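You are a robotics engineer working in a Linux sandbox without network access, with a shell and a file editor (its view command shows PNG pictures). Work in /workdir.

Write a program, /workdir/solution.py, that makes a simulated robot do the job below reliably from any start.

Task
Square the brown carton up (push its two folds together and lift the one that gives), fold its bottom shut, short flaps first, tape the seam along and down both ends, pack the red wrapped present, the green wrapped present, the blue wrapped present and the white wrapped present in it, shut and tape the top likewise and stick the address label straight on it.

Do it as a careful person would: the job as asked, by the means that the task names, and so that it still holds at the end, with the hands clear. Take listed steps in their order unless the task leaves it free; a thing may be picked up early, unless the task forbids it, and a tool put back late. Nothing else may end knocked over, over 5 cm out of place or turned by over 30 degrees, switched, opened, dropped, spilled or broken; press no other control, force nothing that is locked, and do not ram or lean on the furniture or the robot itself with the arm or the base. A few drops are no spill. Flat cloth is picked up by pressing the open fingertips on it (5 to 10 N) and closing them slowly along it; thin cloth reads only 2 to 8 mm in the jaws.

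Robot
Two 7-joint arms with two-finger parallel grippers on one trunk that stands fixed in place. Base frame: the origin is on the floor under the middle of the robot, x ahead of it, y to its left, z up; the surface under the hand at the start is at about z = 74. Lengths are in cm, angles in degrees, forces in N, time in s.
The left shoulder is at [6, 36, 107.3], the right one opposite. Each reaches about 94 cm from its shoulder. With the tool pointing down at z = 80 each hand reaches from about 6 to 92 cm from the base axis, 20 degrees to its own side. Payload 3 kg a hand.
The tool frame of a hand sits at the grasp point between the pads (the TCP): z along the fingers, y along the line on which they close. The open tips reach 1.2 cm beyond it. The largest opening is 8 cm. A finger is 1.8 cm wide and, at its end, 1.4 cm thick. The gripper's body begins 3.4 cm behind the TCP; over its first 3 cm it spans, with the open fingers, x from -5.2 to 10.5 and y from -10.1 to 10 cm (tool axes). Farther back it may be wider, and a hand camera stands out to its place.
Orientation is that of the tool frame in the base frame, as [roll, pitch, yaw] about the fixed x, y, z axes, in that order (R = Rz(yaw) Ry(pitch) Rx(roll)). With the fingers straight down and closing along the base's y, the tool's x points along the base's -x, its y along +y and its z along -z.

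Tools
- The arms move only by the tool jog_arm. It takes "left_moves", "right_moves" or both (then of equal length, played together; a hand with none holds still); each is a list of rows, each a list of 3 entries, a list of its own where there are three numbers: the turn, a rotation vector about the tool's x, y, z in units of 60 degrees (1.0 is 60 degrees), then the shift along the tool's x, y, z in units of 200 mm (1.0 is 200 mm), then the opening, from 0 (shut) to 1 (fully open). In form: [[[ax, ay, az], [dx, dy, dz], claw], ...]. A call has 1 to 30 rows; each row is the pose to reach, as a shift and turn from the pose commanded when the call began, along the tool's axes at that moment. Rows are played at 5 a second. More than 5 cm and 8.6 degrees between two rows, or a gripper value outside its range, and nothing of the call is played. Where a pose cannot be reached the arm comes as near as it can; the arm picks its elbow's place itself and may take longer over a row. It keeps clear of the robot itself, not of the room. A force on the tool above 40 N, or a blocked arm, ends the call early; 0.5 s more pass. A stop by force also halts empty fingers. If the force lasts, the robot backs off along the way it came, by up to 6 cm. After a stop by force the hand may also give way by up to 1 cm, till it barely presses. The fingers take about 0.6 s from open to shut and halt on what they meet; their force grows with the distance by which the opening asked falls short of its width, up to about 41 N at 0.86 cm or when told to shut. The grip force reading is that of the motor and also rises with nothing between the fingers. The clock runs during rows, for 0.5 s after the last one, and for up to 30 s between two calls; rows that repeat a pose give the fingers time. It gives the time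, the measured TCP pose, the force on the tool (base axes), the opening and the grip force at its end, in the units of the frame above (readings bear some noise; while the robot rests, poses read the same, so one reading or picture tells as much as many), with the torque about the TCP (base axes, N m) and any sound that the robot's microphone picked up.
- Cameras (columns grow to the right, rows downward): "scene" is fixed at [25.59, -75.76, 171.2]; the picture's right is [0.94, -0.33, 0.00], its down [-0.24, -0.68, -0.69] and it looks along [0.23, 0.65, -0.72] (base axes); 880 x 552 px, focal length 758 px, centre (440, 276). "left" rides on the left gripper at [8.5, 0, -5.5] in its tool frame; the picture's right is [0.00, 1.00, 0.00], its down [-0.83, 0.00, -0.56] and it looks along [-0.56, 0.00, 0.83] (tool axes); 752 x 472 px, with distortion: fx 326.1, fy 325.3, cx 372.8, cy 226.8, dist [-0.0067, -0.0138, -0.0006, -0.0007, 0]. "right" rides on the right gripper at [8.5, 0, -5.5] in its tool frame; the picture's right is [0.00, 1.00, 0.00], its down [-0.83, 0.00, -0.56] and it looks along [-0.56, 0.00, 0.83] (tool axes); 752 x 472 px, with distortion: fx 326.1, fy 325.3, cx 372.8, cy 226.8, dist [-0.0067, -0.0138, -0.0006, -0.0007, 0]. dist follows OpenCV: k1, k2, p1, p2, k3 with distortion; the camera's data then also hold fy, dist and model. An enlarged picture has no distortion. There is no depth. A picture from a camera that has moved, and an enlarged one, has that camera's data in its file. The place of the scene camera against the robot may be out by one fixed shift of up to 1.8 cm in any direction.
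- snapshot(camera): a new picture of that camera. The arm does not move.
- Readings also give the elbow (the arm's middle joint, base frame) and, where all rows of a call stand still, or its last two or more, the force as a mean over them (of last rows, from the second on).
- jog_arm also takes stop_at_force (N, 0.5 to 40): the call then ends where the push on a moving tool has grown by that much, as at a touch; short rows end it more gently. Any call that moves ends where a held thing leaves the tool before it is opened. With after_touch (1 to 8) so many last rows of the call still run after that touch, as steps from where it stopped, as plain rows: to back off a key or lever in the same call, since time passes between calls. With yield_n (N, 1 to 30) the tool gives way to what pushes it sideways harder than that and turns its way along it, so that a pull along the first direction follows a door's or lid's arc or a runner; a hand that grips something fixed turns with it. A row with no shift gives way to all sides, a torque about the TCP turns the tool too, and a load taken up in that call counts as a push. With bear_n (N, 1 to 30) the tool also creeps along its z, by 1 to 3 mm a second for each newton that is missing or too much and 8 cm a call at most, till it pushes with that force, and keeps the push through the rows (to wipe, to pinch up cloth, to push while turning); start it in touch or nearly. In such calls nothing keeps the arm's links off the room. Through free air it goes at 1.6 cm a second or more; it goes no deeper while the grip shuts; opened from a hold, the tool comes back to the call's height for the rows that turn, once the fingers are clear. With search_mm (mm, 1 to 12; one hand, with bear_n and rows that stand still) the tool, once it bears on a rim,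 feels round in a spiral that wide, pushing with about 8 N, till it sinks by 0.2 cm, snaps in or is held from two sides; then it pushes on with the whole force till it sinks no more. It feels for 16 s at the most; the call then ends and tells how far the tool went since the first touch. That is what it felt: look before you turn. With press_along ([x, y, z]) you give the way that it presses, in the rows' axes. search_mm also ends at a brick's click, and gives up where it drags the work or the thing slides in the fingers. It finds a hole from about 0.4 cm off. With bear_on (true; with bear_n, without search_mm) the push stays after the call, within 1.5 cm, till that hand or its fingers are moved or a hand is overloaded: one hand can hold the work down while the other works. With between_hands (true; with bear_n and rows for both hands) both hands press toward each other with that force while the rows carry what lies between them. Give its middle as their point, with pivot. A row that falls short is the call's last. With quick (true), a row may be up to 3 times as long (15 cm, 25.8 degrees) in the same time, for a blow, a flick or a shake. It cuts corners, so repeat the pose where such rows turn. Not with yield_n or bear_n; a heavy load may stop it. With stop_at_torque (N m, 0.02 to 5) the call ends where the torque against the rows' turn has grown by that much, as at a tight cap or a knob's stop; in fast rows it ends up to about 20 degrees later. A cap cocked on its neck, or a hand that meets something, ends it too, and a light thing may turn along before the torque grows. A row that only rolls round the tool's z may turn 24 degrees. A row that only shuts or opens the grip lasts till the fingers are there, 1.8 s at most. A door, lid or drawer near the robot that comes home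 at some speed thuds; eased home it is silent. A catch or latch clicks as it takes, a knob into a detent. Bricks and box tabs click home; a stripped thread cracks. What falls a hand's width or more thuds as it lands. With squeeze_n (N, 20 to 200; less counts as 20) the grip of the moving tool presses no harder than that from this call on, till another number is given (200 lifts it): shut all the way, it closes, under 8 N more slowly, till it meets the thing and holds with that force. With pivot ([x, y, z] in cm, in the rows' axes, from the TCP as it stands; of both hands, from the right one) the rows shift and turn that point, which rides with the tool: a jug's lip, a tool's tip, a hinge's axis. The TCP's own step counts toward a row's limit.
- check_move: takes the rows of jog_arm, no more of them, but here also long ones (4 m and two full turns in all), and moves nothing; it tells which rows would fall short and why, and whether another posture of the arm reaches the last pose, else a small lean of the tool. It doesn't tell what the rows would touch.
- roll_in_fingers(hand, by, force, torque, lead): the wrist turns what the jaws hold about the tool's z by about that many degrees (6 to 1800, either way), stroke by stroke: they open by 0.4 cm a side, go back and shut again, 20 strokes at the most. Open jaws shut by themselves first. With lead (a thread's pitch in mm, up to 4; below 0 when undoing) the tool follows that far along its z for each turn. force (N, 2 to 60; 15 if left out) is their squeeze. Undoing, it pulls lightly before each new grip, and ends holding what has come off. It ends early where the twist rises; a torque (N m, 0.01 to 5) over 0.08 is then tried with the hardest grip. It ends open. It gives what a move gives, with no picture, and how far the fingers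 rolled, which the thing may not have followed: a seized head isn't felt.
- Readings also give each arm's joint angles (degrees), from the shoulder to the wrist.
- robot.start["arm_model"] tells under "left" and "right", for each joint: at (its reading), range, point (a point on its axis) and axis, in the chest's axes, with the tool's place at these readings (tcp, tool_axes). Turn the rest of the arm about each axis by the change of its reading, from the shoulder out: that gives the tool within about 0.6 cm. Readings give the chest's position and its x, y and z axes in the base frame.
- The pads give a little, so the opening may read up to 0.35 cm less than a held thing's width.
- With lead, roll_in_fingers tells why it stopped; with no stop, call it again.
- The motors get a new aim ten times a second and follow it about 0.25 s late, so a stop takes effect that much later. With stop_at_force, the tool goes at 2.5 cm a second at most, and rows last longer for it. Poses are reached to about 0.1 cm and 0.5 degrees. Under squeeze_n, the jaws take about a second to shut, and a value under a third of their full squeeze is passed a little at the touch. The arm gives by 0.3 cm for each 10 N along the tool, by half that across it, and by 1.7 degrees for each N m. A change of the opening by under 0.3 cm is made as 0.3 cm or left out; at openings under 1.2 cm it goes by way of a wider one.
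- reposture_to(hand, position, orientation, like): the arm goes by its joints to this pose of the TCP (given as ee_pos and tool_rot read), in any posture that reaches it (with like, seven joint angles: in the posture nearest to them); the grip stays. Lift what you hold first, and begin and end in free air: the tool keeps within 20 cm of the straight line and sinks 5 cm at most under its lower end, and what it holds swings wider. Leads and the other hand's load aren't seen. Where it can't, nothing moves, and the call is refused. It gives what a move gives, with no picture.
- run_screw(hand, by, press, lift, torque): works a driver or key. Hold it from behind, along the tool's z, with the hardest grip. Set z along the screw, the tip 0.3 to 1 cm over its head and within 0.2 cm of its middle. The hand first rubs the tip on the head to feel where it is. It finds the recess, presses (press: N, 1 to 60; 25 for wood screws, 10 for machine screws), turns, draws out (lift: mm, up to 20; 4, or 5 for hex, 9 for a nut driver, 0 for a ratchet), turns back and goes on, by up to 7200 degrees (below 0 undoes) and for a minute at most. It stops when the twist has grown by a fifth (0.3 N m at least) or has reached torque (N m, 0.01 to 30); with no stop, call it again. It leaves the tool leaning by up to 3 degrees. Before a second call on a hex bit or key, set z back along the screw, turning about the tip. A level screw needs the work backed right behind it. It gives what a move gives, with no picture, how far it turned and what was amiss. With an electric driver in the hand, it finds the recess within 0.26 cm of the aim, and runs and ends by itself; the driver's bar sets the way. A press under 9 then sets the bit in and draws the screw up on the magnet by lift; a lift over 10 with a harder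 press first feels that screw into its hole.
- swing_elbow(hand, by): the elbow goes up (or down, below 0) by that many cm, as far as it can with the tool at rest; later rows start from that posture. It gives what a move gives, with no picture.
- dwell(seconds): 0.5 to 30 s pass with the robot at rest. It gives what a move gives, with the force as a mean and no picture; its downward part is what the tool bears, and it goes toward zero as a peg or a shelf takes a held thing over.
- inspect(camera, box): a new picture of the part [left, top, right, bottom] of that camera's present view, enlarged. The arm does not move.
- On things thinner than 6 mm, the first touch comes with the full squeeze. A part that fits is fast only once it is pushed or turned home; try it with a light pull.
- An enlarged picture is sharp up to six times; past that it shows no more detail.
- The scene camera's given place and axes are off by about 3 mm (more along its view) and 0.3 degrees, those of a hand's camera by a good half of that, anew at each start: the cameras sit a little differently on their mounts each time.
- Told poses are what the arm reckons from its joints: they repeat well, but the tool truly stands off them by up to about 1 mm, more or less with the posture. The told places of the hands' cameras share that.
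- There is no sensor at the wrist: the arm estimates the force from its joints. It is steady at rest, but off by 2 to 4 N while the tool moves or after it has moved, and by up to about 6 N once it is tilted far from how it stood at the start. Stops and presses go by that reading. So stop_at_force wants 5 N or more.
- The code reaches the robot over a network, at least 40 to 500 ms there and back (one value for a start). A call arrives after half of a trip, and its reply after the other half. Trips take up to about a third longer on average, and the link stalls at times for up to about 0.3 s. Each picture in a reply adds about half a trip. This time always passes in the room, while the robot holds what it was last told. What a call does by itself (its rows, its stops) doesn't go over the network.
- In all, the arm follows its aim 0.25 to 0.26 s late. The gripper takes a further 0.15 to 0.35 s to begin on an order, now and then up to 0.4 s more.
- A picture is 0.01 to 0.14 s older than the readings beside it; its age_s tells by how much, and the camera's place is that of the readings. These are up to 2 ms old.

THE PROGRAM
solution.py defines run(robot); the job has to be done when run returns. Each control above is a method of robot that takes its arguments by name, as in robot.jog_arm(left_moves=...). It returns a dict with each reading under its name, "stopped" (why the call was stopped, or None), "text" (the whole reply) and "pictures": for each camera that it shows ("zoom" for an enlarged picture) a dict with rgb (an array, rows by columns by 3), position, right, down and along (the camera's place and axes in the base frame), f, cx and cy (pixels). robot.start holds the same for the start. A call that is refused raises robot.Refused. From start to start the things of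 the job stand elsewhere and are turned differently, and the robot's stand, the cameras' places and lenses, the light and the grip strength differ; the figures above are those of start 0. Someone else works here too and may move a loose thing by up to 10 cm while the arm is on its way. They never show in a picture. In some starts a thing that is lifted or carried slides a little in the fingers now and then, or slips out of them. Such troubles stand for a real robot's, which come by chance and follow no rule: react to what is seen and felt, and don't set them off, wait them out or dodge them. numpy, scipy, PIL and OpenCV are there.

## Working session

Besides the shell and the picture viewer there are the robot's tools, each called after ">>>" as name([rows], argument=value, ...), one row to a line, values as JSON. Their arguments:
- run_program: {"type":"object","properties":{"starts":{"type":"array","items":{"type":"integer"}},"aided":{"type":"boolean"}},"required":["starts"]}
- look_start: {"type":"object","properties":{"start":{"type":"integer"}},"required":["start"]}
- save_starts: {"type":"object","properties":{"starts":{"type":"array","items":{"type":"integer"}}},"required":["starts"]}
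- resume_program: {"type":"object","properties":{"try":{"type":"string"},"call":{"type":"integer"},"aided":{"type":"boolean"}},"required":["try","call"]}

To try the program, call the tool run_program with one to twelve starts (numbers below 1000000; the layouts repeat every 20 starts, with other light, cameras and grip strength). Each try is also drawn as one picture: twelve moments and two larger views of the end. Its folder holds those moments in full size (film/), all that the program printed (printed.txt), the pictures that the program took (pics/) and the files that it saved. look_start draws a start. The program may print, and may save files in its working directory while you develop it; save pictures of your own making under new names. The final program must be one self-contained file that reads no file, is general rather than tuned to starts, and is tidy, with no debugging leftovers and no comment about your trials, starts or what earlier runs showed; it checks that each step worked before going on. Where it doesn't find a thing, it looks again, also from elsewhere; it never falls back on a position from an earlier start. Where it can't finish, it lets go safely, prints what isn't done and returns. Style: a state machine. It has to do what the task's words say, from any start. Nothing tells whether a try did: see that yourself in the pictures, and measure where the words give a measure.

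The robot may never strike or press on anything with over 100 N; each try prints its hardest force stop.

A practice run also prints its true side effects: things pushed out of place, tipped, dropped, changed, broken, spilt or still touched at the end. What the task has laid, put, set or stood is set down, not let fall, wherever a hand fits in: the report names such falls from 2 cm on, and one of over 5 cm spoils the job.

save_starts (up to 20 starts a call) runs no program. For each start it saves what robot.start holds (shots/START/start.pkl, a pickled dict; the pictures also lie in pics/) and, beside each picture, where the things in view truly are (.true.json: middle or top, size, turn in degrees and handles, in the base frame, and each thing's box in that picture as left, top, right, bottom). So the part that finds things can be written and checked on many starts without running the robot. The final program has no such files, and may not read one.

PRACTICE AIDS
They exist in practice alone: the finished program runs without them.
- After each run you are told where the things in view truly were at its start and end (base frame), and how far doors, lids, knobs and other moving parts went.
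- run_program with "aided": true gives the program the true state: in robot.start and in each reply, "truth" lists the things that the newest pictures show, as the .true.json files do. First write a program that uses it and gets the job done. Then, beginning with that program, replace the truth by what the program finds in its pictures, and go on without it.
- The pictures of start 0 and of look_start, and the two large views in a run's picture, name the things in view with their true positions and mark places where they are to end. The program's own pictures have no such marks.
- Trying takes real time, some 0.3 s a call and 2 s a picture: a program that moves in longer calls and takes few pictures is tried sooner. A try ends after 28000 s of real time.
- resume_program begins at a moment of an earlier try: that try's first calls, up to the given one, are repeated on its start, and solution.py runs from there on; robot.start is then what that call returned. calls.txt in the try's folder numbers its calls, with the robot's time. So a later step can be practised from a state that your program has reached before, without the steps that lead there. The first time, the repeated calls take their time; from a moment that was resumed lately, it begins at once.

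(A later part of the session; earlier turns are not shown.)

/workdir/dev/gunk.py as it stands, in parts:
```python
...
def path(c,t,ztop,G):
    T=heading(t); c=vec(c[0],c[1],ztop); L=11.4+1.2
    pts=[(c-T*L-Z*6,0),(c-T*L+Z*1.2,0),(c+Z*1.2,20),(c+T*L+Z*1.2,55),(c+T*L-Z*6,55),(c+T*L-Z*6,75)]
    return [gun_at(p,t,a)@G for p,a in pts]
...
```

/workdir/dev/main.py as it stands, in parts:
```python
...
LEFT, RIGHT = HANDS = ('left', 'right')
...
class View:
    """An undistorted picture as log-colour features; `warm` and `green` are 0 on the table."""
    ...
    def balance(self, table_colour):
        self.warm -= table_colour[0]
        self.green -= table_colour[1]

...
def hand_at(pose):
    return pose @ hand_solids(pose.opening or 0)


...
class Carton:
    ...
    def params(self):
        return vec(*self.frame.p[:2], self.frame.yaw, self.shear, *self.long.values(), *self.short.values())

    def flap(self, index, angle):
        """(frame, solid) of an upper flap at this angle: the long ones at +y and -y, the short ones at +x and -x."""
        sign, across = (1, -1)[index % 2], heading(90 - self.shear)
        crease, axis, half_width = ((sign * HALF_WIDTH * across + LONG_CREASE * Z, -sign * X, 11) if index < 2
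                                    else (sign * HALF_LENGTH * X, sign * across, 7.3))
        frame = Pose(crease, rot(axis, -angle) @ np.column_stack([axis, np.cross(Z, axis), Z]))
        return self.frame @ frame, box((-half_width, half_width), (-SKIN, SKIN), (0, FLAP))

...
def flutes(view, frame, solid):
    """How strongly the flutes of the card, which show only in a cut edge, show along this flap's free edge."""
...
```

```bash
cd /workdir; sed -n '/>square/,/>fold_short/p' runs/080_start268/log.txt | cut -c1-220 | head -70; grep -h -A8 '>square' runs/080_start271/log.txt runs/080_start266/log.txt| cut -c1-220
```

```text
== >square #33 t50 
#34 t52  square:1401 | l[54.4,12.6,108.1] F[-2,0,0] o6.48 g0 q[12,11,14,101,0,88,-7] | r[54.0,-28.7,109.1] F[-1,2,-1] o6.5 g0 q[-5,-6,14,120,0,75,-29]
#35 t54  square:1401 | l[54.3,8.7,97.6] F[-2,0,0] o4.58 g0 q[12,11,18,119,-5,56,-38] | r[57.8,-32.0,97.8] F[0,2,0] o4.65 g0 q[-6,3,11,129,-3,50,-75]
#36 t56  square:1401 | l[54.2,7.4,90.0] F[-3,-1,0] o3.97 g0 q[12,17,18,125,-8,39,-47] | r[59.1,-33.1,90.0] F[0,1,0] o3.95 g0 q[-7,12,10,131,-4,37,-91]
#37 snapshot left follow_flat:1371 square:1402
#38 snapshot right follow_flat:1371 square:1402
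#39 t58  square:1405 | l[53.9,7.7,78.0] F[-1,-2,0] o3.97 g0 q[16,32,13,124,-16,26,-40] | r[59.7,-32.6,78.0] F[0,2,1] o3.95 g0 q[-5,29,7,128,-10,23,-87]
#40 t60  square:1406 | l[54.0,7.7,75.4] F[-2,-2,1] o3.97 g0 q[17,36,12,123,-17,23,-40] | r[59.7,-32.7,75.4] F[-1,2,0] o3.95 g0 q[-4,33,6,127,-11,21,-87]
#41 t62  square:1408 | l[54.2,6.6,75.3] F[-5,15,5] o3.99 g1 q[18,36,12,121,-17,25,-39] | r[59.6,-31.7,75.4] F[4,-15,0] o3.97 g0 q[-3,33,6,127,-11,21,-85]
#42 t66  square:1409 | l[54.3,5.7,82.0] F[-2,3,1] o3.97 g0 q[16,28,15,122,-14,33,-40] stopped in row 14 (right hand): the force on the tool passed its limit at 40 N (the readings are from after the stop); the command
== #42 ['square:1409'] stopped in row 14 (right hand): the force on the tool passed its limit at 40 N (the readings are from after the stop); the command
== TROUBLE #42 square stopped in row 14 (right hand): the force on the tool passed its limit at 40 N (the readings are from after the stop)
#43 t69  let_go:2054 | l[54.3,5.5,88.1] F[-1,-1,0] o3.97 g0 q[15,21,18,122,-11,39,-43]
#44 t72  let_go:2054 | l[54.3,5.7,103.4] F[-3,-1,-2] o3.97 g0 q[12,7,20,116,-3,58,-48]
#45 t75  let_go:2054 | r[59.6,-31.7,81.3] F[0,0,1] o3.95 g0 q[-4,25,8,129,-9,27,-86]
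#46 t79  let_go:2054 | r[59.6,-31.8,103.3] F[0,2,-1] o3.95 g0 q[-7,1,12,124,-1,56,-92]
== >look_again #46 t79 
== >stand_up #46 t79 
#47 t81  views_across:1308 stand_up:1423 | l[51.3,-0.6,114.1] F[-3,-1,0] o7.96 g0 q[17,4,23,104,-1,73,-25] | r[51.4,-24.2,114.0] F[-1,0,0] o8.0 g0 q[-4,-17,17,126,5,70,-55]
#48 snapshot left views_across:1310 stand_up:1423
#49 snapshot right views_across:1310 stand_up:1423
==  #49 find_lying_carton  NONE [55.9,-4.9,74.2]-83.0 th2
#50 t84  overview:1302 find_flat_again:1363 | l[53.4,10.5,116.0] F[-1,-1,0] o7.96 g0 q[12,10,16,90,4,100,6] | r[51.0,-25.4,117.0] F[-1,1,0] o8.0 g0 q[-9,-12,20,114,4,87,-12]
#51 t86  overview:1302 find_flat_again:1363 | l[54.5,15.9,116.9] F[-2,0,0] o7.96 g0 q[8,14,12,84,8,111,21] | r[50.8,-25.9,118.4] F[-1,1,0] o8.0 g0 q[-11,-9,20,109,5,95,9]
#52 snapshot left overview:1305 find_flat_again:1363
#53 snapshot right overview:1305 find_flat_again:1363
==  #53 find_flat_carton  [56.7,-12.5,-82.8] err[-0.2,-0.2,0.2] z74.2
== >slide_carton #53 t86 
#54 t90  slide_carton:1387 | l[48.5,16.6,116.5] F[-2,0,-2] o7.96 g0 q[9,-4,14,107,4,96,-4] | r[53.0,-20.7,109.1] F[0,2,0] o8.0 g0 q[-6,-4,23,118,1,76,-21]
#55 t91  slide_carton:1387 | l[42.6,17.3,116.2] F[-1,1,0] o7.96 g0 q[13,-23,12,127,4,83,-28] | r[55.3,-15.6,99.6] F[0,0,0] o8.0 g0 q[-2,5,25,124,-4,56,-50]
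#56 t93  slide_carton:1387 | l[39.0,17.8,115.9] F[-2,-1,-1] o7.96 g0 q[17,-34,10,138,6,76,-41] | r[56.7,-12.5,91.1] F[0,1,0] o8.0 g0 q[-1,16,26,125,-11,41,-65]
#57 t94  slide_carton:1387 | l[39.0,17.8,115.9] F[-2,-1,-1] o7.96 g0 q[17,-34,10,138,6,76,-41] | r[56.7,-12.4,88.4] F[-2,1,1] o8.0 g0 q[0,20,24,125,-13,38,-63]
#58 snapshot left follow_flat:1371 slide_carton:1388
#59 snapshot right follow_flat:1371 slide_carton:1388
#60 t96  slide_carton:1390 | r[56.4,-12.5,77.3] F[-1,1,0] o8.0 g0 q[4,34,19,123,-24,26,-55]
#61 t98  slide_carton:1391 | r[56.5,-12.5,76.5] F[-6,-2,16] o8.0 g0 q[4,35,18,122,-25,26,-54]
#62 t104  slide_carton:1392 | r[44.8,-13.8,76.5] F[6,0,16] o7.92 g0 q[10,24,14,144,-26,13,-37]
#63 t105  overview:1302 find_flat_again:1363 | l[39.1,17.8,115.9] F[-1,-1,0] o7.96 g0 q[17,-34,10,138,6,76,-41] | r[44.4,-14.0,82.6] F[0,0,0] o8.0 g0 q[3,13,24,148,-15,21,-44]
#64 t106  overview:1302 find_flat_again:1363 | l[39.1,17.8,115.9] F[-1,-1,0] o7.96 g0 q[17,-34,10,138,6,76,-41] | r[44.5,-14.0,89.6] F[-1,1,0] o8.0 g0 q[-1,1,30,148,0,32,-55]
#65 t107  overview:1302 find_flat_again:1363 | l[39.1,17.8,115.9] F[-1,-2,0] o7.96 g0 q[17,-34,10,138,6,76,-41] | r[44.5,-14.0,96.4] F[0,2,-1] o8.0 g0 q[1,-10,30,146,7,43,-61]
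#66 t108  overview:1302 find_flat_again:1363 | l[39.1,17.8,115.9] F[-1,-2,0] o7.96 g0 q[17,-34,10,138,6,76,-41] | r[44.5,-14.0,103.4] F[-2,1,-1] o8.0 g0 q[2,-17,27,141,10,55,-63]
#67 t110  overview:1302 find_flat_again:1363 | l[41.8,17.5,116.1] F[-2,0,0] o7.96 g0 q[13,-25,12,129,5,81,-31] | r[45.7,-16.1,106.1] F[0,0,-1] o8.0 g0 q[-2,-17,27,136,8,62,-50]
#68 t112  overview:1302 find_flat_again:1363 | l[46.1,17.0,116.4] F[-2,0,1] o7.96 g0 q[10,-12,13,116,4,91,-14] | r[47.4,-19.5,110.2] F[0,2,-1] o8.0 g0 q[-7,-16,26,128,7,74,-30]
#69 t114  overview:1302 find_flat_again:1363 | l[53.1,16.1,116.8] F[-1,0,0] o7.96 g0 q[8,10,12,90,7,108,15] | r[50.3,-24.9,117.1] F[0,1,0] o8.0 g0 q[-14,-11,24,113,6,91,2]
#70 t115  overview:1302 find_flat_again:1363 | l[54.4,16.0,116.8] F[0,0,-1] o7.96 g0 q[8,14,12,84,8,111,21] | r[50.9,-26.0,118.4] F[0,1,1] o8.0 g0 q[-15,-9,24,109,6,94,8]
#71 snapshot left overview:1305 find_flat_again:1363
#72 snapshot right overview:1305 find_flat_again:1363
==  #72 find_flat_carton  [44.9,-14.0,-94.6] err[-0.3,-0.2,-0.6] z74.2
== >square #72 t115 
#73 t118  square:1401 | l[51.5,12.2,108.1] F[-1,-1,2] o6.48 g0 q[10,6,17,107,1,87,-10] | r[47.9,-29.2,109.1] F[-1,0,-1] o6.5 g0 q[-11,-17,20,131,4,75,-28]
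#74 t121  square:1401 | l[47.8,7.8,97.5] F[0,-1,1] o4.58 g0 q[13,2,21,130,-2,53,-45] | r[44.4,-33.0,97.8] F[0,2,0] o4.6 g0 q[-8,-20,13,154,4,48,-71]
#75 t122  square:1401 | l[46.5,6.2,89.9] F[-3,-1,0] o3.97 g0 q[14,9,22,137,-6,35,-54] | r[43.2,-34.3,90.0] F[0,1,0] o3.99 g0 q[-6,-11,9,161,4,30,-85]
#76 snapshot left follow_flat:1371 square:1402
#77 snapshot right follow_flat:1371 square:1402
#78 t125  square:1405 | l[47.0,6.4,78.0] F[-4,0,0] o3.97 g0 q[19,27,14,134,-18,21,-45] | r[43.8,-34.1,78.0] F[1,0,0] o3.99 g0 q[-4,15,5,158,-8,8,-77]
#79 t127  square:1406 | l[47.1,6.5,75.4] F[-2,0,-1] o3.97 g0 q[21,31,12,133,-20,18,-44] | r[43.9,-34.1,75.4] F[0,1,0] o3.99 g0 q[-2,21,2,156,-10,3,-75]
#80 t129  square:1408 | l[47.0,5.6,75.4] F[-2,30,5] o3.97 g1 q[22,31,11,131,-20,20,-43] | r[43.9,-33.0,75.4] F[-4,-32,3] o3.99 g0 q[1,21,1,156,-10,4,-73]
== #80 ['square:1408'] l[-2,30,5] r[-4,-32,3]
#81 t135  square:1409 | l[46.9,1.3,88.7] F[1,28,20] o3.97 g0 q[19,16,21,130,-10,37,-47]
== #81 ['square:1409'] l[1,28,20] r[-4,-34,0]
#82 t141  square:1410 | l[46.3,-3.2,92.4] F[-3,3,-1] o3.97 g0 q[1,16,40,130,31,32,-80] | r[44.5,-25.8,87.8] F[0,-2,-1] o3.99 g0 q[-54,-3,62,155,64,38,-133]
#83 t144  square:1412 | l[46.5,-3.6,93.0] F[-3,3,-1] o3.97 g0 q[-4,17,44,130,43,34,-90] | r[44.9,-22.2,89.3] F[3,-1,2] o4.01 g1 q[-51,-3,61,153,74,45,-138] stopped in row 11 (right hand): the force on the tool changed by
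#84 t148  square:1415 | l[46.6,2.1,87.5] F[-5,4,3] o3.97 g1 q[5,17,32,135,17,27,-73] | r[44.0,-31.3,82.5] F[0,-2,2] o4.01 g0 q[-50,10,54,157,40,19,-120]
#85 t152  square:1416 | l[47.1,9.9,91.6] F[-2,0,0] o3.97 g0 q[-4,4,33,141,26,36,-85] | r[43.8,-34.3,92.4] F[0,2,0] o3.99 g0 q[-53,-20,52,156,50,49,-127]
== >stand_up #85 t152 
#86 t154  views_across:1308 stand_up:1423 | l[44.7,5.9,106.9] F[-4,0,0] o5.38 g0 q[-3,-14,36,133,23,58,-64] | r[42.5,-31.2,106.8] F[0,1,-1] o5.28 g0 q[-47,-46,43,149,44,75,-108]
#87 t156  views_across:1308 stand_up:1423 | l[39.9,-2.0,114.0] F[-3,-1,0] o7.96 g0 q[-4,-14,48,118,11,71,-25] | r[39.8,-25.4,113.9] F[-2,1,0] o8.0 g0 q[-46,-58,45,140,37,89,-84]
#88 t157 rep views_across:1309 stand_up:1423 | l[39.9,-2.0,114.0] F[-2,-2,1] o7.96 g0 q[1,-13,44,118,9,71,-24]
#89 t160 rep views_across:1309 stand_up:1423 | r[39.9,-25.3,113.9] F[-1,1,1] o8.0 g0 q[18,-37,0,143,0,74,-47]
#90 snapshot left views_across:1310 stand_up:1423
== >square #19 t24 
#20 t27  square:1401 | l[54.0,13.4,108.1] F[0,0,1] o6.5 g0 q[11,10,15,102,0,89,-12] | r[50.7,-28.1,109.0] F[2,-1,2] o6.5 g0 q[7,-11,4,126,0,75,-23]
#21 t29  square:1401 | l[53.8,10.3,97.5] F[0,0,0] o4.6 g0 q[11,9,18,122,-4,55,-48] | r[50.7,-30.6,97.7] F[0,0,0] o4.6 g0 q[8,-8,-1,142,-2,48,-64]
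#22 t30  square:1401 | l[53.6,9.2,90.0] F[-1,0,1] o4.0 g0 q[11,15,19,128,-8,38,-59] | r[50.7,-31.4,90.0] F[-2,0,3] o4.0 g0 q[9,1,-3,147,0,32,-80]
#23 snapshot left follow_flat:1371 square:1402
#24 snapshot right follow_flat:1371 square:1402
#25 t32  square:1405 | l[53.2,9.7,78.0] F[-1,-1,1] o4.0 g0 q[15,30,13,127,-16,24,-52] | r[51.0,-31.1,78.0] F[1,-1,3] o4.0 g0 q[10,21,-3,144,4,14,-84]
#26 t34  square:1406 | l[53.2,9.7,75.4] F[-1,0,2] o4.0 g0 q[16,34,11,126,-18,22,-51] | r[51.1,-31.1,75.3] F[0,-1,2] o4.0 g0 q[9,26,-2,143,5,11,-84]
#27 t36  square:1408 | l[53.2,8.7,75.4] F[0,17,1] o4.02 g1 q[17,34,11,125,-18,23,-50] | r[51.2,-30.0,75.4] F[-1,-17,2] o3.98 g0 q[11,26,-3,143,4,12,-82]
--
== >square #35 t51 
#36 t53  square:1401 | l[53.0,12.3,107.4] F[-1,0,0] o6.3 g0 q[10,8,17,105,0,86,-11] | r[51.0,-29.3,108.2] F[0,0,0] o6.3 g0 q[29,-12,-19,127,-5,73,-25]
#37 t55  square:1401 | l[51.3,7.8,95.9] F[1,2,0] o4.3 g0 q[11,8,21,127,-5,49,-47] | r[51.3,-33.2,96.0] F[-1,2,0] o4.3 g0 q[30,-6,-26,143,-6,44,-75]
#38 t56  square:1401 | l[51.1,7.0,90.1] F[0,0,0] o4.0 g0 q[11,14,21,130,-8,38,-51] | r[51.4,-33.8,90.0] F[-1,1,0] o4.0 g0 q[30,2,-27,146,1,32,-89]
#39 snapshot left follow_flat:1371 square:1402
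#40 snapshot right follow_flat:1371 square:1402
#41 t59  square:1405 | l[51.8,7.3,78.0] F[0,0,1] o4.0 g0 q[16,30,14,127,-18,24,-45] | r[52.2,-33.6,77.9] F[-1,1,1] o4.0 g0 q[25,24,-18,142,24,17,-105]
#42 t60  square:1406 | l[51.8,7.3,75.4] F[-1,1,1] o4.0 g0 q[17,34,13,126,-19,22,-44] | r[52.3,-33.5,75.4] F[-1,0,-1] o4.0 g0 q[22,28,-14,140,26,14,-107]
#43 t63  square:1408 | l[51.9,6.2,75.4] F[0,17,5] o4.01 g0 q[18,35,13,124,-19,23,-43] | r[52.2,-32.4,75.4] F[0,-16,-1] o4.0 g0 q[23,28,-14,140,26,14,-105]
```

```bash
cd /workdir; cat > /tmp/t2.py <<'E'
import re,glob
for r in sorted(glob.glob('runs/06[67]_*')+glob.glob('runs/074_*')+glob.glob('runs/080_*')):
    L=[l for l in open(r+'/log.txt') if l[0]=='#' and ' square:' in l and 'snapshot' not in l]
    i=next(k for k,l in enumerate(L) if re.search(r'l\[[^\]]*,7[56]\.\d\]',l))
    F=lambda l: re.findall(r'F\[([^\]]*)\]',l)
    print(r[5:8],r[-3:],F(L[i+1]),F(L[i+2]),'STOP' if 'limit' in L[i+2] else '',end=' | ')
    print()
E
python3 /tmp/t2.py | awk '{print}' | cut -c1-80 | paste - - | column -t -s$'\t' | cut -c1-170; grep -c . runs/080_start268/calls.txt; sed -n 41,43p runs/080_start268/calls.txt | cut -c1-600
```

```text
459
41 62.5 s jog_arm
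42 66.0 s jog_arm
43 69.1 s jog_armbash: column: command not found
```

```bash
cd /workdir; python3 /tmp/t2.py | tr -d "'[]" | cut -c1-80 | paste - - | cut -c1-170; sed -n 1,130p src/p1*.py | grep -n "def toward" -A8
```

```text
066 180 1,17,1, -1,-17,4 0,18,8  | 	066 181 -2,17,4, -1,-18,0 -2,17,11  | 
066 182 0,17,3, 0,-18,3 2,16,9  | 	066 183 -4,14,3, -1,-13,1 0,17,8  | 
066 184 2,18,2, -1,-16,-1 0,14,6  | 	066 185 0,18,3, 0,-18,-1 -2,18,10  | 
066 186 -1,16,4, 1,-16,2 0,17,12  | 	066 187 2,15,2, 0,-16,1 1,17,7  | 
066 188 -2,15,3, 4,-16,-1 -3,17,10  | 	066 189 -2,15,4, 0,-16,2 0,15,8  | 
066 190 0,12,1, 1,-13,1 -1,13,7  | 	066 191 3,16,1, -3,-20,3 4,18,12  | 
067 192 1,16,1, 3,-15,1 1,4,1 STOP | 	067 193 -5,21,5, 4,-19,3 -7,20,12  | 
067 194 1,14,2, 0,-15,-1 0,14,10  | 	067 195 1,16,2, 0,-13,0 0,18,9  | 
067 196 0,18,3, -1,-16,0 0,19,8  | 	067 197 -3,17,3, 2,-16,2 -3,19,9  | 
067 198 0,19,3, -1,-19,2 2,19,9  | 	067 199 -1,14,3, 0,-16,1 -2,17,10  | 
067 201 -2,19,4, 1,-18,1 0,18,9  | 	067 206 3,17,4, -1,-21,1 0,18,10  | 
067 208 -3,15,1, 6,-14,2 -4,14,8  | 	067 209 0,13,2, -1,-16,1 0,15,7  | 
074 192 -1,17,4, 0,-14,2 0,17,9  | 	074 194 1,15,3, 2,-16,1 0,14,8  | 
074 195 -2,16,4, 0,-13,2 -1,18,9  | 	074 196 2,16,3, 0,-16,0 0,17,9  | 
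074 197 -4,18,4, 3,-18,1 -2,19,9  | 	074 201 -1,19,2, 0,-17,0 2,20,9  | 
074 242 0,22,4, -1,-21,2 1,19,8  | 	074 246 0,18,3, -1,-21,1 2,16,9  | 
074 248 -3,15,2, 0,-17,0 -4,16,9  | 	074 251 1,18,3, -3,-19,1 1,20,10  | 
074 258 0,18,2, -2,-21,1 -1,21,9  | 	074 259 -2,16,2, 2,-15,0 0,17,10  | 
080 261 -2,16,3, 2,-16,1 -2,18,10  | 	080 266 0,17,5, 0,-16,-1 0,18,10  | 
080 268 -5,15,5, 4,-15,0 -2,3,1 STOP | 	080 269 3,12,1, -1,-15,-1 1,15,7  | 
080 271 0,17,1, -1,-17,2 -1,17,9  | 	080 272 -3,18,3, 4,-16,-1 -4,19,9  | 
080 275 -2,19,3, 0,-16,2 0,18,9  | 	080 276 -1,19,3, 2,-16,1 -2,17,9  | 
080 277 -5,20,5, 4,-17,2 -4,20,12  | 	080 278 0,18,3, -2,-15,4 1,20,10  | 
080 279 -2,20,7, 3,-19,0 -4,19,10  | 	080 297 -3,16,1, 1,-15,2 -1,19,11  | 
92:    def toward(self, other, share):
93-        turn = Rotation.from_rotvec(np.radians(share * rotvec(self.R.T @ other.R)))
94-        opening = self.opening
95-        if opening is not None and other.opening is not None:
96-            opening += share * (other.opening - opening)
97-        return Pose(self.p + share * (other.p - self.p), self.R @ turn.as_matrix(), opening)
98-
99-    def gap(self, other):
100-        return np.linalg.norm(self.p - other.p), np.linalg.norm(rotvec(self.R.T @ other.R))
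```

```bash
cd /workdir; grep -B8 -A8 "TROUBLE" runs/080_start266/log.txt | grep '^==' | cut -c1-200; echo; grep -B8 -A22 "TROUBLE" runs/080_start271/log.txt | grep '^==' | cut -c1-200; echo;  sed -n '/>take_label/,$p' runs/080_start278/log.txt | cut -c1-190 | head -70
```

```text
==  #345 carton [51.8,-21.3,17.8] z84 sh-1 L[40,48] S[85,84] m0.59 | err [0.1,-0.2,0.0] 0.8 th87 [39,40,88,88]
== #346 gap 1.4 
== #346 gap 1.4 
==  #348 carton [51.9,-21.4,17.4] z84 sh-2 L[40,48] S[85,82] m0.60 | err [0.1,-0.3,0.0] 0.4 th87 [39,40,88,88]
== TROUBLE #348 fold_long_flaps the carton is not seen as expected
== >look_again #349 t661 
==  #352 carton [51.9,-21.2,17.4] z84 sh-2 L[38,46] S[63,62] m0.63 | err [0.2,-0.2,0.0] 0.4 th87 [39,40,88,88]
== >hold_flaps_shut #352 t663 

==  #254 carton [51.7,-11.9,24.7] z84 sh-2 L[-70,78] S[6,-2] m0.62 | err [0.4,-0.1,0.0] 0.7 th87 [-67,-67,0,1]
== TROUBLE #254 open_long_flaps the long flaps did not stay open
== >look_again #254 t472 
==  #257 carton [51.7,-11.9,24.7] z84 sh-2 L[-70,78] S[6,-2] m0.62 | err [0.4,-0.1,0.0] 0.7 th87 [-67,-67,0,1]
== >open_long_flaps #257 t474 
==  #266 carton [51.7,-11.7,24.7] z84 sh-2 L[-70,-70] S[4,-2] m0.82 | err [0.4,0.1,0.0] 0.7 th87 [-69,-69,0,1]
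== >pack #266 t490 

== >take_label #363 t792 r[0.8,-4.2,2.0]t0 g[0.4,2.9,2.2]t0 b[0.4,-4.0,5.1]t0 w[0.3,3.4,5.7]t0
#364 t795  stand_by:1325 take_label:1972 | r[47.5,-25.4,112.0] F[0,1,2] o7.8 g0 q[19,-23,-4,135,-2,68,-49]
#365 t798  take_label:1974 | l[61.8,24.6,98.6] F[1,2,1] o8.01 g0 q[-15,10,27,120,-6,51,-44]
#366 snapshot left take_label:1975
#367 snapshot right carton_stayed:1329 take_label:1983
==  #367 carton [52.8,2.6,-0.3] z84 sh-3 L[90,90] S[88,90] m1.00 | err [0.1,0.4,0.0] -0.3 th88 [90,90,90,90]
#368 t803  take_label:1989 | l[58.8,24.3,89.7] F[1,1,1] o3.48 g0 q[-3,12,14,135,-142,21,58]
#369 t808  take_label:1990 | l[62.3,24.3,85.4] F[0,1,-1] o3.48 g0 q[-6,23,17,128,-144,25,57]
#370 t811  take_label:1992 | l[61.1,24.3,84.0] F[1,1,2] o0.05 g29 q[-6,23,18,130,-146,27,60]
#371 t812  take_label:1993 | l[61.1,24.3,84.0] F[1,1,1] o0.05 g29 q[-6,23,18,130,-146,27,60]
#372 t816  take_label:1994 | l[62.2,24.3,95.4] F[-1,2,-1] o0.05 g29 q[-6,9,14,130,-130,14,44]
== >lay_label #372 t816 
#373 t819  lay_label:2000 | l[52.8,8.6,100.4] F[0,3,0] o0.05 g29 q[7,-3,24,140,-92,25,25]
#374 t820  lay_label:2000 | l[51.3,6.0,101.3] F[-1,2,0] o0.05 g29 q[9,-4,26,140,-86,27,21]
#375 t822  lay_label:2001 | l[51.3,6.0,94.2] F[0,2,1] o0.05 g29 q[10,6,26,138,-101,32,37]
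#376 t825  lay_label:2002 | l[49.4,6.0,87.9] F[0,1,2] o0.05 g29 q[4,15,30,137,-56,24,-8]
#377 t826  lay_label:2003 | l[49.4,6.0,87.9] F[-1,1,2] o1.25 g0 q[4,14,30,137,-56,24,-8]
#378 t831  lay_label:2004 | l[44.9,6.1,86.9] F[2,2,0] o1.2 g0 q[6,11,30,143,-60,22,-1]
#379 t833  lay_label:2005 | l[41.8,6.1,91.8] F[1,2,0] o1.2 g0 q[6,-2,34,150,-39,22,-15]
== >press_label #379 t833 
#380 t835  see_label:2009 press_label:2014 | l[52.4,3.0,98.6] F[0,2,1] o8.01 g0 q[8,10,28,120,-6,51,-51]
#381 snapshot left see_label:2010 press_label:2014
==  #381 find_label_on_lid  NONE true[47.2,6.7,84.5]-84.0 tilt0 tilt0
== >regrip_label #381 t835 
#382 t837  regrip_label:2032 | l[52.9,6.0,103.8] F[1,3,0] o1.17 g0 q[7,5,27,118,-6,59,-54]
#383 t841 dwe regrip_label:2033
#384 t842  regrip_label:2034 | l[52.9,6.0,103.7] F[1,3,0] o0.0 g22 q[7,5,27,118,-6,59,-54]
== >lay_label #384 t842 
#385 t845  lay_label:2000 | l[51.2,6.0,101.3] F[0,3,2] o0.0 g23 q[3,-4,32,140,-86,26,22]
#386 t846  lay_label:2001 | l[51.3,5.9,94.3] F[0,3,2] o0.0 g23 q[4,6,33,138,-102,32,37]
#387 t850  lay_label:2002 | l[49.3,6.0,87.9] F[0,2,2] o0.0 g23 q[-2,16,35,137,-59,25,-6]
#388 t851  lay_label:2003 | l[49.3,6.0,87.9] F[0,2,2] o1.2 g0 q[-2,16,35,137,-59,25,-6]
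#389 t855  lay_label:2004 | l[44.8,6.1,87.0] F[1,2,0] o1.2 g0 q[0,12,36,143,-62,23,0]
#390 t857  lay_label:2005 | l[41.8,6.2,91.9] F[1,0,0] o1.2 g0 q[-1,-2,41,150,-38,22,-16]
== >press_label #390 t857 
#391 t860  see_label:2009 press_label:2014 | l[52.4,3.1,98.5] F[0,1,0] o8.01 g0 q[-1,11,37,120,-9,51,-49]
#392 snapshot left see_label:2010 press_label:2014
==  #392 find_label_on_lid  NONE true[47.2,6.7,84.5]-84.0 tilt0 tilt0
== >regrip_label #392 t860 
#393 t862  regrip_label:2032 | l[52.9,6.0,103.8] F[1,1,0] o1.2 g0 q[-2,5,37,118,-7,60,-53]
#394 t866 dwe regrip_label:2033
#395 t867  regrip_label:2034 | l[52.9,6.0,103.7] F[1,1,0] o0.0 g23 q[-2,5,37,118,-7,60,-53]
== >lay_label #395 t867 
#396 t870  lay_label:2000 | l[51.3,5.9,101.3] F[0,3,2] o0.0 g23 q[-9,-5,44,140,-85,25,22]
#397 t871  lay_label:2001 | l[51.2,6.0,94.3] F[0,3,3] o0.0 g23 q[-7,7,44,139,-103,34,36]
#398 t875  lay_label:2002 | l[49.3,6.0,88.0] F[0,2,2] o0.0 g23 q[-14,19,48,136,-64,29,-3]
#399 t876  lay_label:2003 | l[49.4,6.0,88.0] F[0,2,1] o1.2 g0 q[-14,19,48,136,-64,29,-3]
#400 t880  lay_label:2004 | l[44.9,6.1,86.9] F[2,2,1] o1.2 g0 q[-13,15,48,142,-66,27,3]
#401 t882  lay_label:2005 | l[41.8,6.1,91.9] F[2,1,0] o1.2 g0 q[-16,-3,56,150,-36,22,-17]
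== >press_label #401 t882 
#402 t884  see_label:2009 press_label:2014 | l[52.4,3.0,98.5] F[1,2,0] o8.01 g0 q[-10,13,47,120,-13,52,-46]
#403 snapshot left see_label:2010 press_label:2014
==  #403 find_label_on_lid  NONE true[47.2,6.7,84.5]-84.0 tilt0 tilt0
== >regrip_label #403 t884 
== TROUBLE #403 regrip_label the label is not on the carton
== >look_again #403 t884 
#404 t887  views_across:1308 measure:1316 | l[47.4,14.1,112.0] F[1,2,0] o8.01 g0 q[-15,-21,39,128,14,68,-48] | r[47.4,-9.4,112.0] F[1,1,1] o7.8 g0 q[26,-12,7,124,2,67,-34]
#405 snapshot left views_across:1310 measure:1316
#406 snapshot right views_across:1310 measure:1316
==  #406 carton [48.2,3.0,5.8] z84 sh-5 L[91,92] S[88,90] m0.85 | err [0.1,0.1,0.0] -0.2 th88 [90,90,90,90]
== >take_label #406 t887 r[0.9,-4.2,2.1]t0 g[5.3,1.8,2.2]t0 b[4.5,-5.0,5.1]t0 w[5.2,2.3,5.7]t0
#407 t891  stand_by:1325 take_label:1972 | r[42.8,-24.9,112.0] F[0,0,2] o7.8 g0 q[22,-31,-4,142,-2,69,-46]
#408 t894  take_label:1974 | l[61.8,24.4,98.5] F[1,3,2] o8.01 g0 q[-22,11,35,120,-8,51,-43]
#409 snapshot left take_label:1975
==  #409 find_label  NONE true[47.2,6.7,84.5]-84.0 tilt0
#410 t896  take_label:1974 | l[61.8,24.4,98.5] F[1,3,1] o8.01 g0 q[-22,11,35,120,-8,51,-43]
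#411 snapshot left take_label:1975
==  #411 find_label  NONE true[47.2,6.7,84.5]-84.0 tilt0
#412 t898  take_label:1974 | l[61.8,24.3,111.6] F[1,1,1] o8.01 g0 q[-22,2,35,109,-2,69,-47]
#413 snapshot left take_label:1975
```

```bash
cd /workdir; cat src/p4*.py; ls runs/080_start271 | head -50 | tr '\n' ' '; sed -n 1,200p dev/probe.py | grep -n "look_\|fit_" | head
```

```text
# ---------------------------------------------------------------- the carton
# Its frame lies in the middle of the upper short creases, x along the long walls. Flap angles count inward
# from upright. Side +1 is the long flap at +y, end +1 the short flap at +x.

HALF_LENGTH, HALF_WIDTH, SKIN, FLAP = 11.2, 7.7, 0.2, 7.5
LONG_CREASE, LID, FLUTES_PER_CM = 0.35, 0.6, 1.3
ON_FLAPS, ON_BOTTOM = TABLE + 17.3, TABLE + 9.95


class Carton:
    """The standing carton: its frame, its shear and the angles of its upper flaps."""

    def __init__(self, frame, shear=0, long=(0, 0), short=(0, 0)):
        self.frame, self.shear = frame, shear
        self.long, self.short = dict(zip((1, -1), long)), dict(zip((1, -1), short))

    @classmethod
    def of(cls, params, z):
        return cls(level(*params[:3], z), params[3], params[4:6], params[6:8])

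    def params(self):
        return vec(*self.frame.p[:2], self.frame.yaw, self.shear, *self.long.values(), *self.short.values())

    def flap(self, index, angle):
        """(frame, solid) of an upper flap at this angle: the long ones at +y and -y, the short ones at +x and -x."""
        sign, across = (1, -1)[index % 2], heading(90 - self.shear)
        crease, axis, half_width = ((sign * HALF_WIDTH * across + LONG_CREASE * Z, -sign * X, 11) if index < 2
                                    else (sign * HALF_LENGTH * X, sign * across, 7.3))
        frame = Pose(crease, rot(axis, -angle) @ np.column_stack([axis, np.cross(Z, axis), Z]))
        return self.frame @ frame, box((-half_width, half_width), (-SKIN, SKIN), (0, FLAP))

    def parts(self):
        """(frame, solid) of the body and the flaps."""
        body = box((-HALF_LENGTH - SKIN, HALF_LENGTH + SKIN), (-HALF_WIDTH - SKIN, HALF_WIDTH + SKIN),
                   (TABLE - self.frame.p[2], LONG_CREASE)) @ np.array([X, heading(90 - self.shear), Z])
        return [(self.frame, body)] + [self.flap(*flap) for flap in enumerate(self.params()[4:])]

    def solids(self):
        return [frame @ solid for frame, solid in self.parts()]

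    def between_short_flaps(self, y):
        """The x of the middle of the gap between the short flaps."""
        return FLAP * (sin(self.short[-1]) - sin(self.short[1])) / 2 + y * sin(np.clip(self.shear, -3, 3))

    def placed(self, frame):
        return Carton(frame, self.shear, self.long.values(), self.short.values())


def flutes(view, frame, solid):
    """How strongly the flutes of the card, which show only in a cut edge, show along this flap's free edge."""
    if unit(frame.inv() @ view.position - FLAP * Z)[2] < 0.1:
        return 0
    x = np.linspace(-1, 1, 4)[:, None] * (solid[-1, 0] - 2.8) + np.linspace(-2.3, 2.3, 47)
    light = sample(view.light, view.project(frame @ (x[..., None] * X + FLAP * Z)))
    light = (light - light.mean(1, keepdims=True)) * np.hanning(47)
    finer, at, coarser = (abs(np.mean(light * np.exp(2j * np.pi * x * (FLUTES_PER_CM + detuning)), 1))
                          for detuning in (0.45, 0, -0.45))
    return np.median(4 * at - 2 * (finer + coarser))


def flap_angle(views, carton, index):
    """A flap hardly shows in the silhouette, so its free edge is sought; where none shows, the belief stands."""
    belief, angles = carton.params()[4 + index], np.arange(-80 if index < 2 else -12, 80, 1.5)
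    if index >= 2 and min(carton.long.values()) > 26:
        return belief
    scores = [sum(flutes(view, *carton.flap(index, angle)) for view in views) for angle in angles]
    return angles[np.argmax(scores)] if max(scores) > (0.05 if belief > 75 else 0.02) else belief


def fit_carton(views, guess):
    """The carton near this guess that fills the most cardboard in the pictures, and how well it matches."""
    def carton(params):
        return Carton.of(params, guess.frame.p[2])

    def fitted(params, spread):
        return fit(views, cardboard, lambda p: carton(p).solids(), params, spread)
    params, _ = fitted(guess.params(), (3, 3, 8, 0, 0, 0, 0, 0))
    for _ in range(3):
        outlined, match = fitted(params, (0.5, 0.5, 2, 4, 6, 6, 6, 6))
        params = np.r_[outlined[:4], [flap_angle(views, carton(outlined), index) for index in range(4)]]
        if abs(params - outlined).max() < 8:
            break
    return carton(params), match


def taped_share(views, frame):
    """How much of the seam shows the tape, which is warmer in colour than the card on either side of it."""
    points = frame @ box(np.arange(-10, 10.1, 1), (-5, -0.7, 0.7, 5), (LID,)).reshape(-1, 4, 3)
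    taped = []
    for view in views:
        warm = sample(view.warm, view.project(points))
        taped.append(warm[:, 1:3].min(1) - warm[:, ::3].mean(1) > 0.25)
    return np.mean(np.any(taped, 0))


def find_inside(views, name, frame):
    """About where in the carton's frame a present shows inside it, None if it does not."""
    grid, points = box(np.arange(-44, 45) / 4, np.arange(-30, 31) / 4, (-5,)).reshape(89, 61, 3), []
    for view in views:
        paper = sample(wrapping(view, name), view.project(frame @ grid)) > 0
        points += list(grid[cv2.erode(np.uint8(paper), np.ones((5, 5)), borderValue=0) > 0])
    return np.mean(points, 0) if len(points) > 20 else None


def best_carton(views, guesses):
    """The first guess whose long flaps show their cut edges once it is fitted, else the last."""
    for guess in guesses:
        carton, match = fit_carton(views, guess)
        if sum(flutes(view, *flap) for view in views for flap in carton.parts()[1:3]) > 0.1:
            break
    return carton if match > 0.6 else None


def lying_solid(x, y, yaw, corner):
    """The carton as a tube on its front wall, opened to this corner angle; x, y is that wall's middle."""
    lean = 2 * HALF_WIDTH * vec(cos(corner), 0, sin(corner))
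    wall = box((-HALF_LENGTH - 0.1, HALF_LENGTH + 0.1), (-12.5, 12.5), (0,))
    return level(x, y, yaw) @ np.vstack([wall, wall + lean + 2 * SKIN * Z])


def find_lying_carton(views, flat):
    """(x, y, yaw, corner angle) of the opened tube that was this flat carton."""
    start = (*(flat @ vec(-7.5, 0, 0))[:2], flat.yaw, 65)
    params, match = fit(views, cardboard, lambda p: [lying_solid(*p)], start, (3, 3, 8, 12))
    return params if match > 0.6 and params[3] > 35 else None
brief.txt calls.txt film film.png fit_104.pkl fit_109.pkl fit_153.pkl fit_172.pkl fit_182.pkl fit_196.pkl fit_204.pkl fit_219.pkl fit_225.pkl fit_239.pkl fit_245.pkl fit_254.pkl fit_257.pkl fit_266.pkl fit_281.pkl fit_287.pkl fit_296.pkl fit_307.pkl fit_318.pkl fit_328.pkl fit_348.pkl fit_353.pkl fit_393.pkl fit_398.pkl fit_49.pkl fit_61.pkl fit_73.pkl fit_84.pkl log.txt look_103.pkl look_104.pkl look_109.pkl look_111.pkl look_152.pkl look_153.pkl look_171.pkl look_172.pkl look_18.pkl look_181.pkl look_182.pkl look_187.pkl look_19.pkl look_190.pkl look_196.pkl look_2.pkl look_203.pkl 1:"""Instrumentation around dev/main.py: log.txt (calls), brief.txt (states, estimates vs truth), look_N.pkl, state_N.pkl."""
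56:    pickle.dump(dict(hand=hand,pose=self.pose,hidden=list(hidden),colour=self.table_colour[hand],truth=S.now,position=v.position),open(f'look_{S.n}.pkl','wb'))
68:fit0=M.fit_carton
71:M.fit_carton=fitc
77:    brief(*o); pickle.dump(dict(looks=[v.n for v in views],guesses=guesses,got=c,truth=dict(T)),open(f'fit_{S.n}.pkl','wb')); return got
113:STATES='survey slide_carton square stand_up fold_short_flaps fold_long_flaps hold_flaps_shut take_gun fetch_gun tape check_taped turn_over open_long_flaps pack take_out raise_long_flaps take_label lay_label press_label regrip_label park look_again'.split()
```

```bash
cd /workdir; cat src/p2*.py | sed -n 1,175p; ls dev; ls runs/080_start271/pics | head -5; ls runs/080_start271/pics | wc -l; sed -n 45,80p dev/probe.py | cut -c1-220
```

```text
# ---------------------------------------------------------------- pictures

MAP_RES = 3
MAP_X, MAP_Y = np.arange(10, 115, 1 / MAP_RES), np.arange(-85, 75, 1 / MAP_RES)


def ramp(value, zero, width):
    return np.clip((value - zero) / width, -1, 1)


class View:
    """An undistorted picture as log-colour features; `warm` and `green` are 0 on the table."""

    def __init__(self, picture, blockers=()):
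        self.position = np.array(picture['position'], float)
        self.axes = np.array([picture[k] for k in ('right', 'down', 'along')], float)
        self.focal = vec(picture['f'], picture.get('fy', picture['f']))
        self.centre = vec(picture['cx'], picture['cy'])
        matrix = np.vstack([np.c_[np.diag(self.focal), self.centre], Z])
        dist = np.array(picture.get('dist', np.zeros(5)), float)
        rgb = cv2.undistort(np.asarray(picture['rgb'], np.float32) + 6, matrix, dist)
        self.shape = rgb.shape[:2]
        self.seen = cv2.erode((rgb.min(-1) > 5.9).astype(np.uint8), np.ones((5, 5))) > 0
        self.hide(blockers)
        r, g, b = np.log(np.maximum(cv2.GaussianBlur(rgb, (0, 0), 0.8), 6)).transpose(2, 0, 1)
        self.warm, self.green, self.light = r - b, g - (r + b) / 2, (r + g + b) / 3

    def hide(self, solids, margin=0.25):
        self.seen &= ~self.cover([solid + margin * np.sign(solid - solid.mean(0)) for solid in solids])

    def table_colour(self):
        """The table is the coolest large area in front of the robot."""
        region = self.seen & self.cover([box((40, 70), (-50, 40), (TABLE,))])
        region &= abs(self.warm - np.percentile(self.warm[region], 20)) < 0.1
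        return np.median(self.warm[region]), np.median(self.green[region])

    def balance(self, table_colour):
        self.warm -= table_colour[0]
        self.green -= table_colour[1]

    def project(self, points):
        local = (np.asarray(points, float) - self.position) @ self.axes.T
        return local[..., :2] / np.maximum(local[..., 2:], 1.0) * self.focal + self.centre

    def paint(self, image, solid, value):
        """Fill in this convex solid on an image of the view, which may be smaller than the picture."""
        if ((solid - self.position) @ self.axes[2]).max() > 1:
            corners = np.clip((self.project(solid) + 0.5) * len(image) / self.shape[0] - 0.5, -3000, 3000)
            cv2.fillConvexPoly(image, cv2.convexHull(np.int32(corners * 8)), value, shift=3)

    def cover(self, solids, shrink=1):
        """Mask of the pixels that these convex solids fill."""
        mask = np.zeros((self.shape[0] // shrink, self.shape[1] // shrink), np.uint8)
        for solid in solids:
            self.paint(mask, solid, 1)
        return mask > 0

    def pixels_per_cm(self, point):
        return self.focal[0] / np.linalg.norm(point - self.position)

    def outline(self, solids):
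        """Samples of the silhouette: two vertex numbers, the share between them, the outward normal."""
        samples, first = [], 0
        for solid in solids:
            uv = self.project(solid)
            hull = cv2.convexHull(np.float32(uv), returnPoints=False).ravel()
            for a, b in zip(hull, np.roll(hull, -1)):
                length = np.linalg.norm(uv[b] - uv[a])
                if 2 < length < 3000:
                    normal = (uv[b] - uv[a])[::-1] * (1, -1) / length
                    count = int(length // 5) + 1
                    samples += [(first + a, first + b, (k + 0.5) / count, *normal) for k in range(count)]
            first += len(solid)
        samples = np.array(samples).reshape(-1, 5)
        uv, normals = self.outline_pixels(samples, solids), samples[:, 3:]
        free = np.float32(self.seen & ~self.cover(solids))
        keep = (sample(free, uv + 2.5 * normals) > 0.9) & (sample(np.float32(self.seen), uv - 2.5 * normals) > 0.9)
        return samples[keep]

    def outline_pixels(self, samples, solids):
        uv = self.project(np.concatenate(solids))
        a, b, share = samples[:, 0].astype(int), samples[:, 1].astype(int), samples[:, 2:3]
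        return uv[a] * (1 - share) + uv[b] * share


def sample(image, uv):
    if not len(uv):
        return np.zeros(uv.shape[:-1])
    grid = np.float32(uv).reshape(len(uv), -1, 2)
    return cv2.remap(np.float32(image), grid, None, cv2.INTER_LINEAR).reshape(uv.shape[:-1])


def plan_view(views, evidence, z):
    """The views' mean evidence on the level plane at height z, 0 where none sees it."""
    grid = np.stack(np.meshgrid(MAP_X, MAP_Y, [z], indexing='ij'), -1)[:, :, 0]
    total, weight = 0, 0
    for view in views:
        uv = view.project(grid)
        total = total + sample(evidence(view) * view.seen, uv)
        weight = weight + sample(view.seen, uv)
    return np.float32(total / np.maximum(weight, 1))


def spot(plan, patches, yaws):
    """Best (x, y, yaw) and score for a pattern of (weight, polygon) patches on a plan view."""
    reach = int(MAP_RES * max(np.hypot(*polygon[:, :2].T).max() for _, polygon in patches)) + 1
    padded = cv2.copyMakeBorder(plan, reach, reach, reach, reach, cv2.BORDER_CONSTANT, value=0)
    best = (None, -np.inf)
    for yaw in yaws:
        pattern = np.zeros((2 * reach + 1,) * 2, np.float32)
        for weight, polygon in patches:
            corners = (polygon @ rot(Z, yaw).T)[:, 1::-1] * MAP_RES + reach
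            cv2.fillConvexPoly(pattern, cv2.convexHull(np.int32(corners * 8)), weight, shift=3)
        _, score, _, (j, i) = cv2.minMaxLoc(cv2.matchTemplate(padded, pattern / abs(pattern).sum(), cv2.TM_CCORR))
        if score > best[1]:
            best = (vec(MAP_X[i], MAP_Y[j], yaw), score)
    return best


def fit(views, evidence, model, start, spread, rough=True):
    """Fit model(params) -> convex solids to the evidence (+1 on the thing, -1 beside it).

    Returns the parameters and the share of the silhouette that lies on an edge of the evidence.
    """
    start, spread = np.array(start, float), np.array(spread, float)
    maps = [np.float32(evidence(view) * view.seen) for view in views]
    params, free = start.copy(), np.flatnonzero(spread)
    if rough:
        small = [cv2.resize(m, (m.shape[1] // 2, m.shape[0] // 2), interpolation=cv2.INTER_AREA) for m in maps]

        def overlap(p):
            solids = model(p)
            area = sum(m[view.cover(solids, 2)].sum() for view, m in zip(views, small))
            return area - 5 * np.sum(((p - start)[free] / spread[free]) ** 2)
        params, _ = climb(overlap, start, spread)
    for reach in (8, 6, 4, 4):
        solids = model(params)
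        nudged = [model(params + 0.01 * np.diag(spread)[i]) for i in free]
        slopes, offsets, total = [], [], 0
        for view, image in zip(views, maps):
            samples = view.outline(solids)
            uv, normals = view.outline_pixels(samples, solids), samples[:, 3:]
            offset, found = edge_offsets(image, uv, normals, reach)
            moves = [((view.outline_pixels(samples, other) - uv) * normals).sum(1) / 0.01 for other in nudged]
            slopes.append(np.transpose(moves)[found])
            offsets.append(offset[found])
            total += len(samples)
        slopes, offsets = np.concatenate(slopes), np.concatenate(offsets)
        step, pull = np.zeros(len(free)), (start - params)[free] / spread[free]
        for width in (reach, reach / 2, reach / 3):
            weights = 0.1 / (1 + ((offsets - slopes @ step) / width) ** 2) ** 2
            step = np.linalg.solve(slopes.T * weights @ slopes + np.eye(len(free)), slopes.T * weights @ offsets + pull)
        params[free] += step * spread[free]
    return params, np.sum(abs(offsets - slopes @ step) < 3.5) / max(total, 20)


def edge_offsets(image, uv, normals, reach):
    """How far along each normal the evidence drops, and whether it does so within reach."""
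    along = np.arange(-reach - 3, reach + 3.1, 0.5)
    profile = sample(image, uv[:, None] + along[:, None] * normals[:, None])
    sums = np.cumsum(np.c_[np.zeros(len(uv)), profile], 1)
    middles = np.arange(6, len(along) - 6)
    drop = (sums[:, middles] - sums[:, middles - 6] - sums[:, middles + 7] + sums[:, middles + 1]) / 6
    best = np.argmax(drop - 0.02 * abs(along[middles]), 1)
    near = np.clip(drop - 0.7 * drop[np.arange(len(uv)), best][:, None], 0, None)
    near *= abs(middles - middles[best][:, None]) <= 3
    return near @ along[middles] / np.maximum(near.sum(1), 1e-6), drop.max(1, initial=0) > 0.9
__pycache__
cam.py
data.py
exp.py
exp_look.py
gap.py
gunk.py
job.py
kin.py
lab.py
lab2.py
lib.py
main.py
main_080.py
mock.py
plot.py
pres.py
probe.py
scenes.pkl
scenes2.pkl
stub.py
worlds.pkl
000_left.json
000_left.png
000_right.json
000_right.png
000_scene.json
150
def rows(self,paths,step,turn):
    R=rows0(self,paths,step,turn); worst=(3,'')
    for row in R[::2]+R[-1:]:
        p={**self.aim,**row}
        if p[LEFT].gap(p[RIGHT])[0]<32: worst=min(worst,handgap(p[LEFT],p[RIGHT],worst[0]))
    if worst[0]<2.2 and 'fold_short' not in S.state: brief(f'#{S.n+1} gap',*worst)
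    return R
Arms.rows=rows
look0=Arms.look
def look(self,hand,hidden=()):
    v=look0(self,hand,hidden); v.n=S.n
    pickle.dump(dict(hand=hand,pose=self.pose,hidden=list(hidden),colour=self.table_colour[hand],truth=S.now,position=v.position),open(f'look_{S.n}.pkl','wb'))
    return v
Arms.look=look
def true_carton(T,like):
    try:
        f=vec(*T['brown carton']['centre']); yaw=T['brown carton']['yaw']; th=T['brown carton left wall']['now']
        b=vec(*T['brown carton back wall']['centre']); c=(f+b)/2
    except KeyError: return None
    return c,wrap(yaw-like,180)+like,th
def flaps(T,z):
    e='bottom' if z>88 else 'top'
    return ri([T.get(f'brown carton {w} {e} flap',{}).get('now',999) for w in('front','back','left','right')])
fit0=M.fit_carton
def fitc(views,guess):
    c,m=fit0(views,guess); c.match=m; S.last=c; return c,m
M.fit_carton=fitc
best0=M.best_carton
def best(views,guesses):
    S.last=None; S.area=-1e9; got=best0(views,guesses); c=S.last; m=c.match; p=c.params(); T=S.truth; tc=true_carton(T,p[2])
    o=[f' #{S.n} carton',r1(p[:3]),'z%.0f'%c.frame.p[2],'sh%.0f'%p[3],'L'+ri(p[4:6]),'S'+ri(p[6:]),'m%.2f'%m]
    if tc: o+=['| err',r1(c.frame.R.T@(c.frame.p-tc[0]-4.7*Z)),'%.1f'%(p[2]-tc[1]),'th%.0f'%tc[2],flaps(T,c.frame.p[2])]
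    brief(*o); pickle.dump(dict(looks=[v.n for v in views],guesses=guesses,got=c,truth=dict(T)),open(f'fit_{S.n}.pkl','wb')); return got
M.best_carton=best
def spy(name,truth):
    f0=getattr(M,name)
```

```bash
cd /workdir; cat > dev/refit.py <<'E'
"""Reload a logged carton fit: load(run, n) -> views, guesses, got, truth"""
import sys,glob,json,pickle; sys.path.insert(0,'/workdir/dev')
from main import *
from PIL import Image
def view(run,n):
    k=pickle.load(open(f'{run}/look_{n}.pkl','rb')); hand=k['hand']; other=LEFT if hand==RIGHT else RIGHT
    for j in sorted(glob.glob(f'{run}/pics/*_{hand}.json')):
        if j.endswith('true.json'): continue
        c=json.load(open(j))
        if np.allclose(c['position'],k['position'],atol=0.006) and (int(j.split('/')[-1].split('_')[0])>=0): yield_=(j,c); 
        else: continue
        c['rgb']=np.array(Image.open(j[:-5]+'.png').convert('RGB'))
        v=View(c,hand_at(k['pose'][hand])[:3]+hand_at(k['pose'][other])+k['hidden']); v.balance(k['colour']); v.file=j[:-5]+'.png'
        return v
def load(run,n):
    d=pickle.load(open(f'{run}/fit_{n}.pkl','rb'))
    return [view(run,m) for m in d['looks']],d['guesses'],d['got'],d['truth']
E
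cat > /tmp/t3.py <<'E'
import sys; sys.path.insert(0,'/workdir/dev')
from refit import *
for run,n in (('runs/080_start271',254),('runs/080_start266',345)):
    V,G,c,T=load(run,n); print([v.file for v in V],c.params().round(1))
    for idx in (0,1):
        A=np.arange(-80,80,1.5); s=np.array([sum(flutes(v,*c.flap(idx,a)) for v in V) for a in A]); o=np.argsort(-s)[:6]; print(idx,[(A[i],round(s[i],3)) for i in o])
E
python3 /tmp/t3.py; ls runs/080_start271/pics | sed -n '70,80p'
```

```text
['runs/080_start271/pics/297_left.png', 'runs/080_start271/pics/298_right.png'] [ 51.7 -11.9  24.7  -2.3 -69.5  77.5   6.   -1.5]
0 [(np.float64(-69.5), np.float64(0.109)), (np.float64(-68.0), np.float64(0.051)), (np.float64(-66.5), np.float64(0.048)), (np.float64(49.0), np.float64(0.043)), (np.float64(47.5), np.float64(0.036)), (np.float64(23.5), np.float64(0.033))]
1 [(np.float64(77.5), np.float64(0.053)), (np.float64(-65.0), np.float64(0.04)), (np.float64(79.0), np.float64(0.03)), (np.float64(-66.5), np.float64(0.027)), (np.float64(-63.5), np.float64(0.021)), (np.float64(-68.0), np.float64(0.019))]
['runs/080_start266/pics/391_left.png', 'runs/080_start266/pics/392_right.png'] [ 51.8 -21.3  17.8  -1.4  40.   47.5  85.1  83.9]
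0 [(np.float64(40.0), np.float64(0.19)), (np.float64(38.5), np.float64(0.146)), (np.float64(37.0), np.float64(0.087)), (np.float64(41.5), np.float64(0.031)), (np.float64(71.5), np.float64(0.008)), (np.float64(31.0), np.float64(0.007))]
1 [(np.float64(47.5), np.float64(0.083)), (np.float64(46.0), np.float64(0.063)), (np.float64(43.0), np.float64(0.024)), (np.float64(38.5), np.float64(0.012)), (np.float64(40.0), np.float64(0.007)), (np.float64(37.0), np.float64(0.007))]
243_left.png
244_right.json
244_right.png
250_left.json
250_left.png
254_left.json
254_left.png
260_right.json
260_right.png
266_left.json
266_left.png
```

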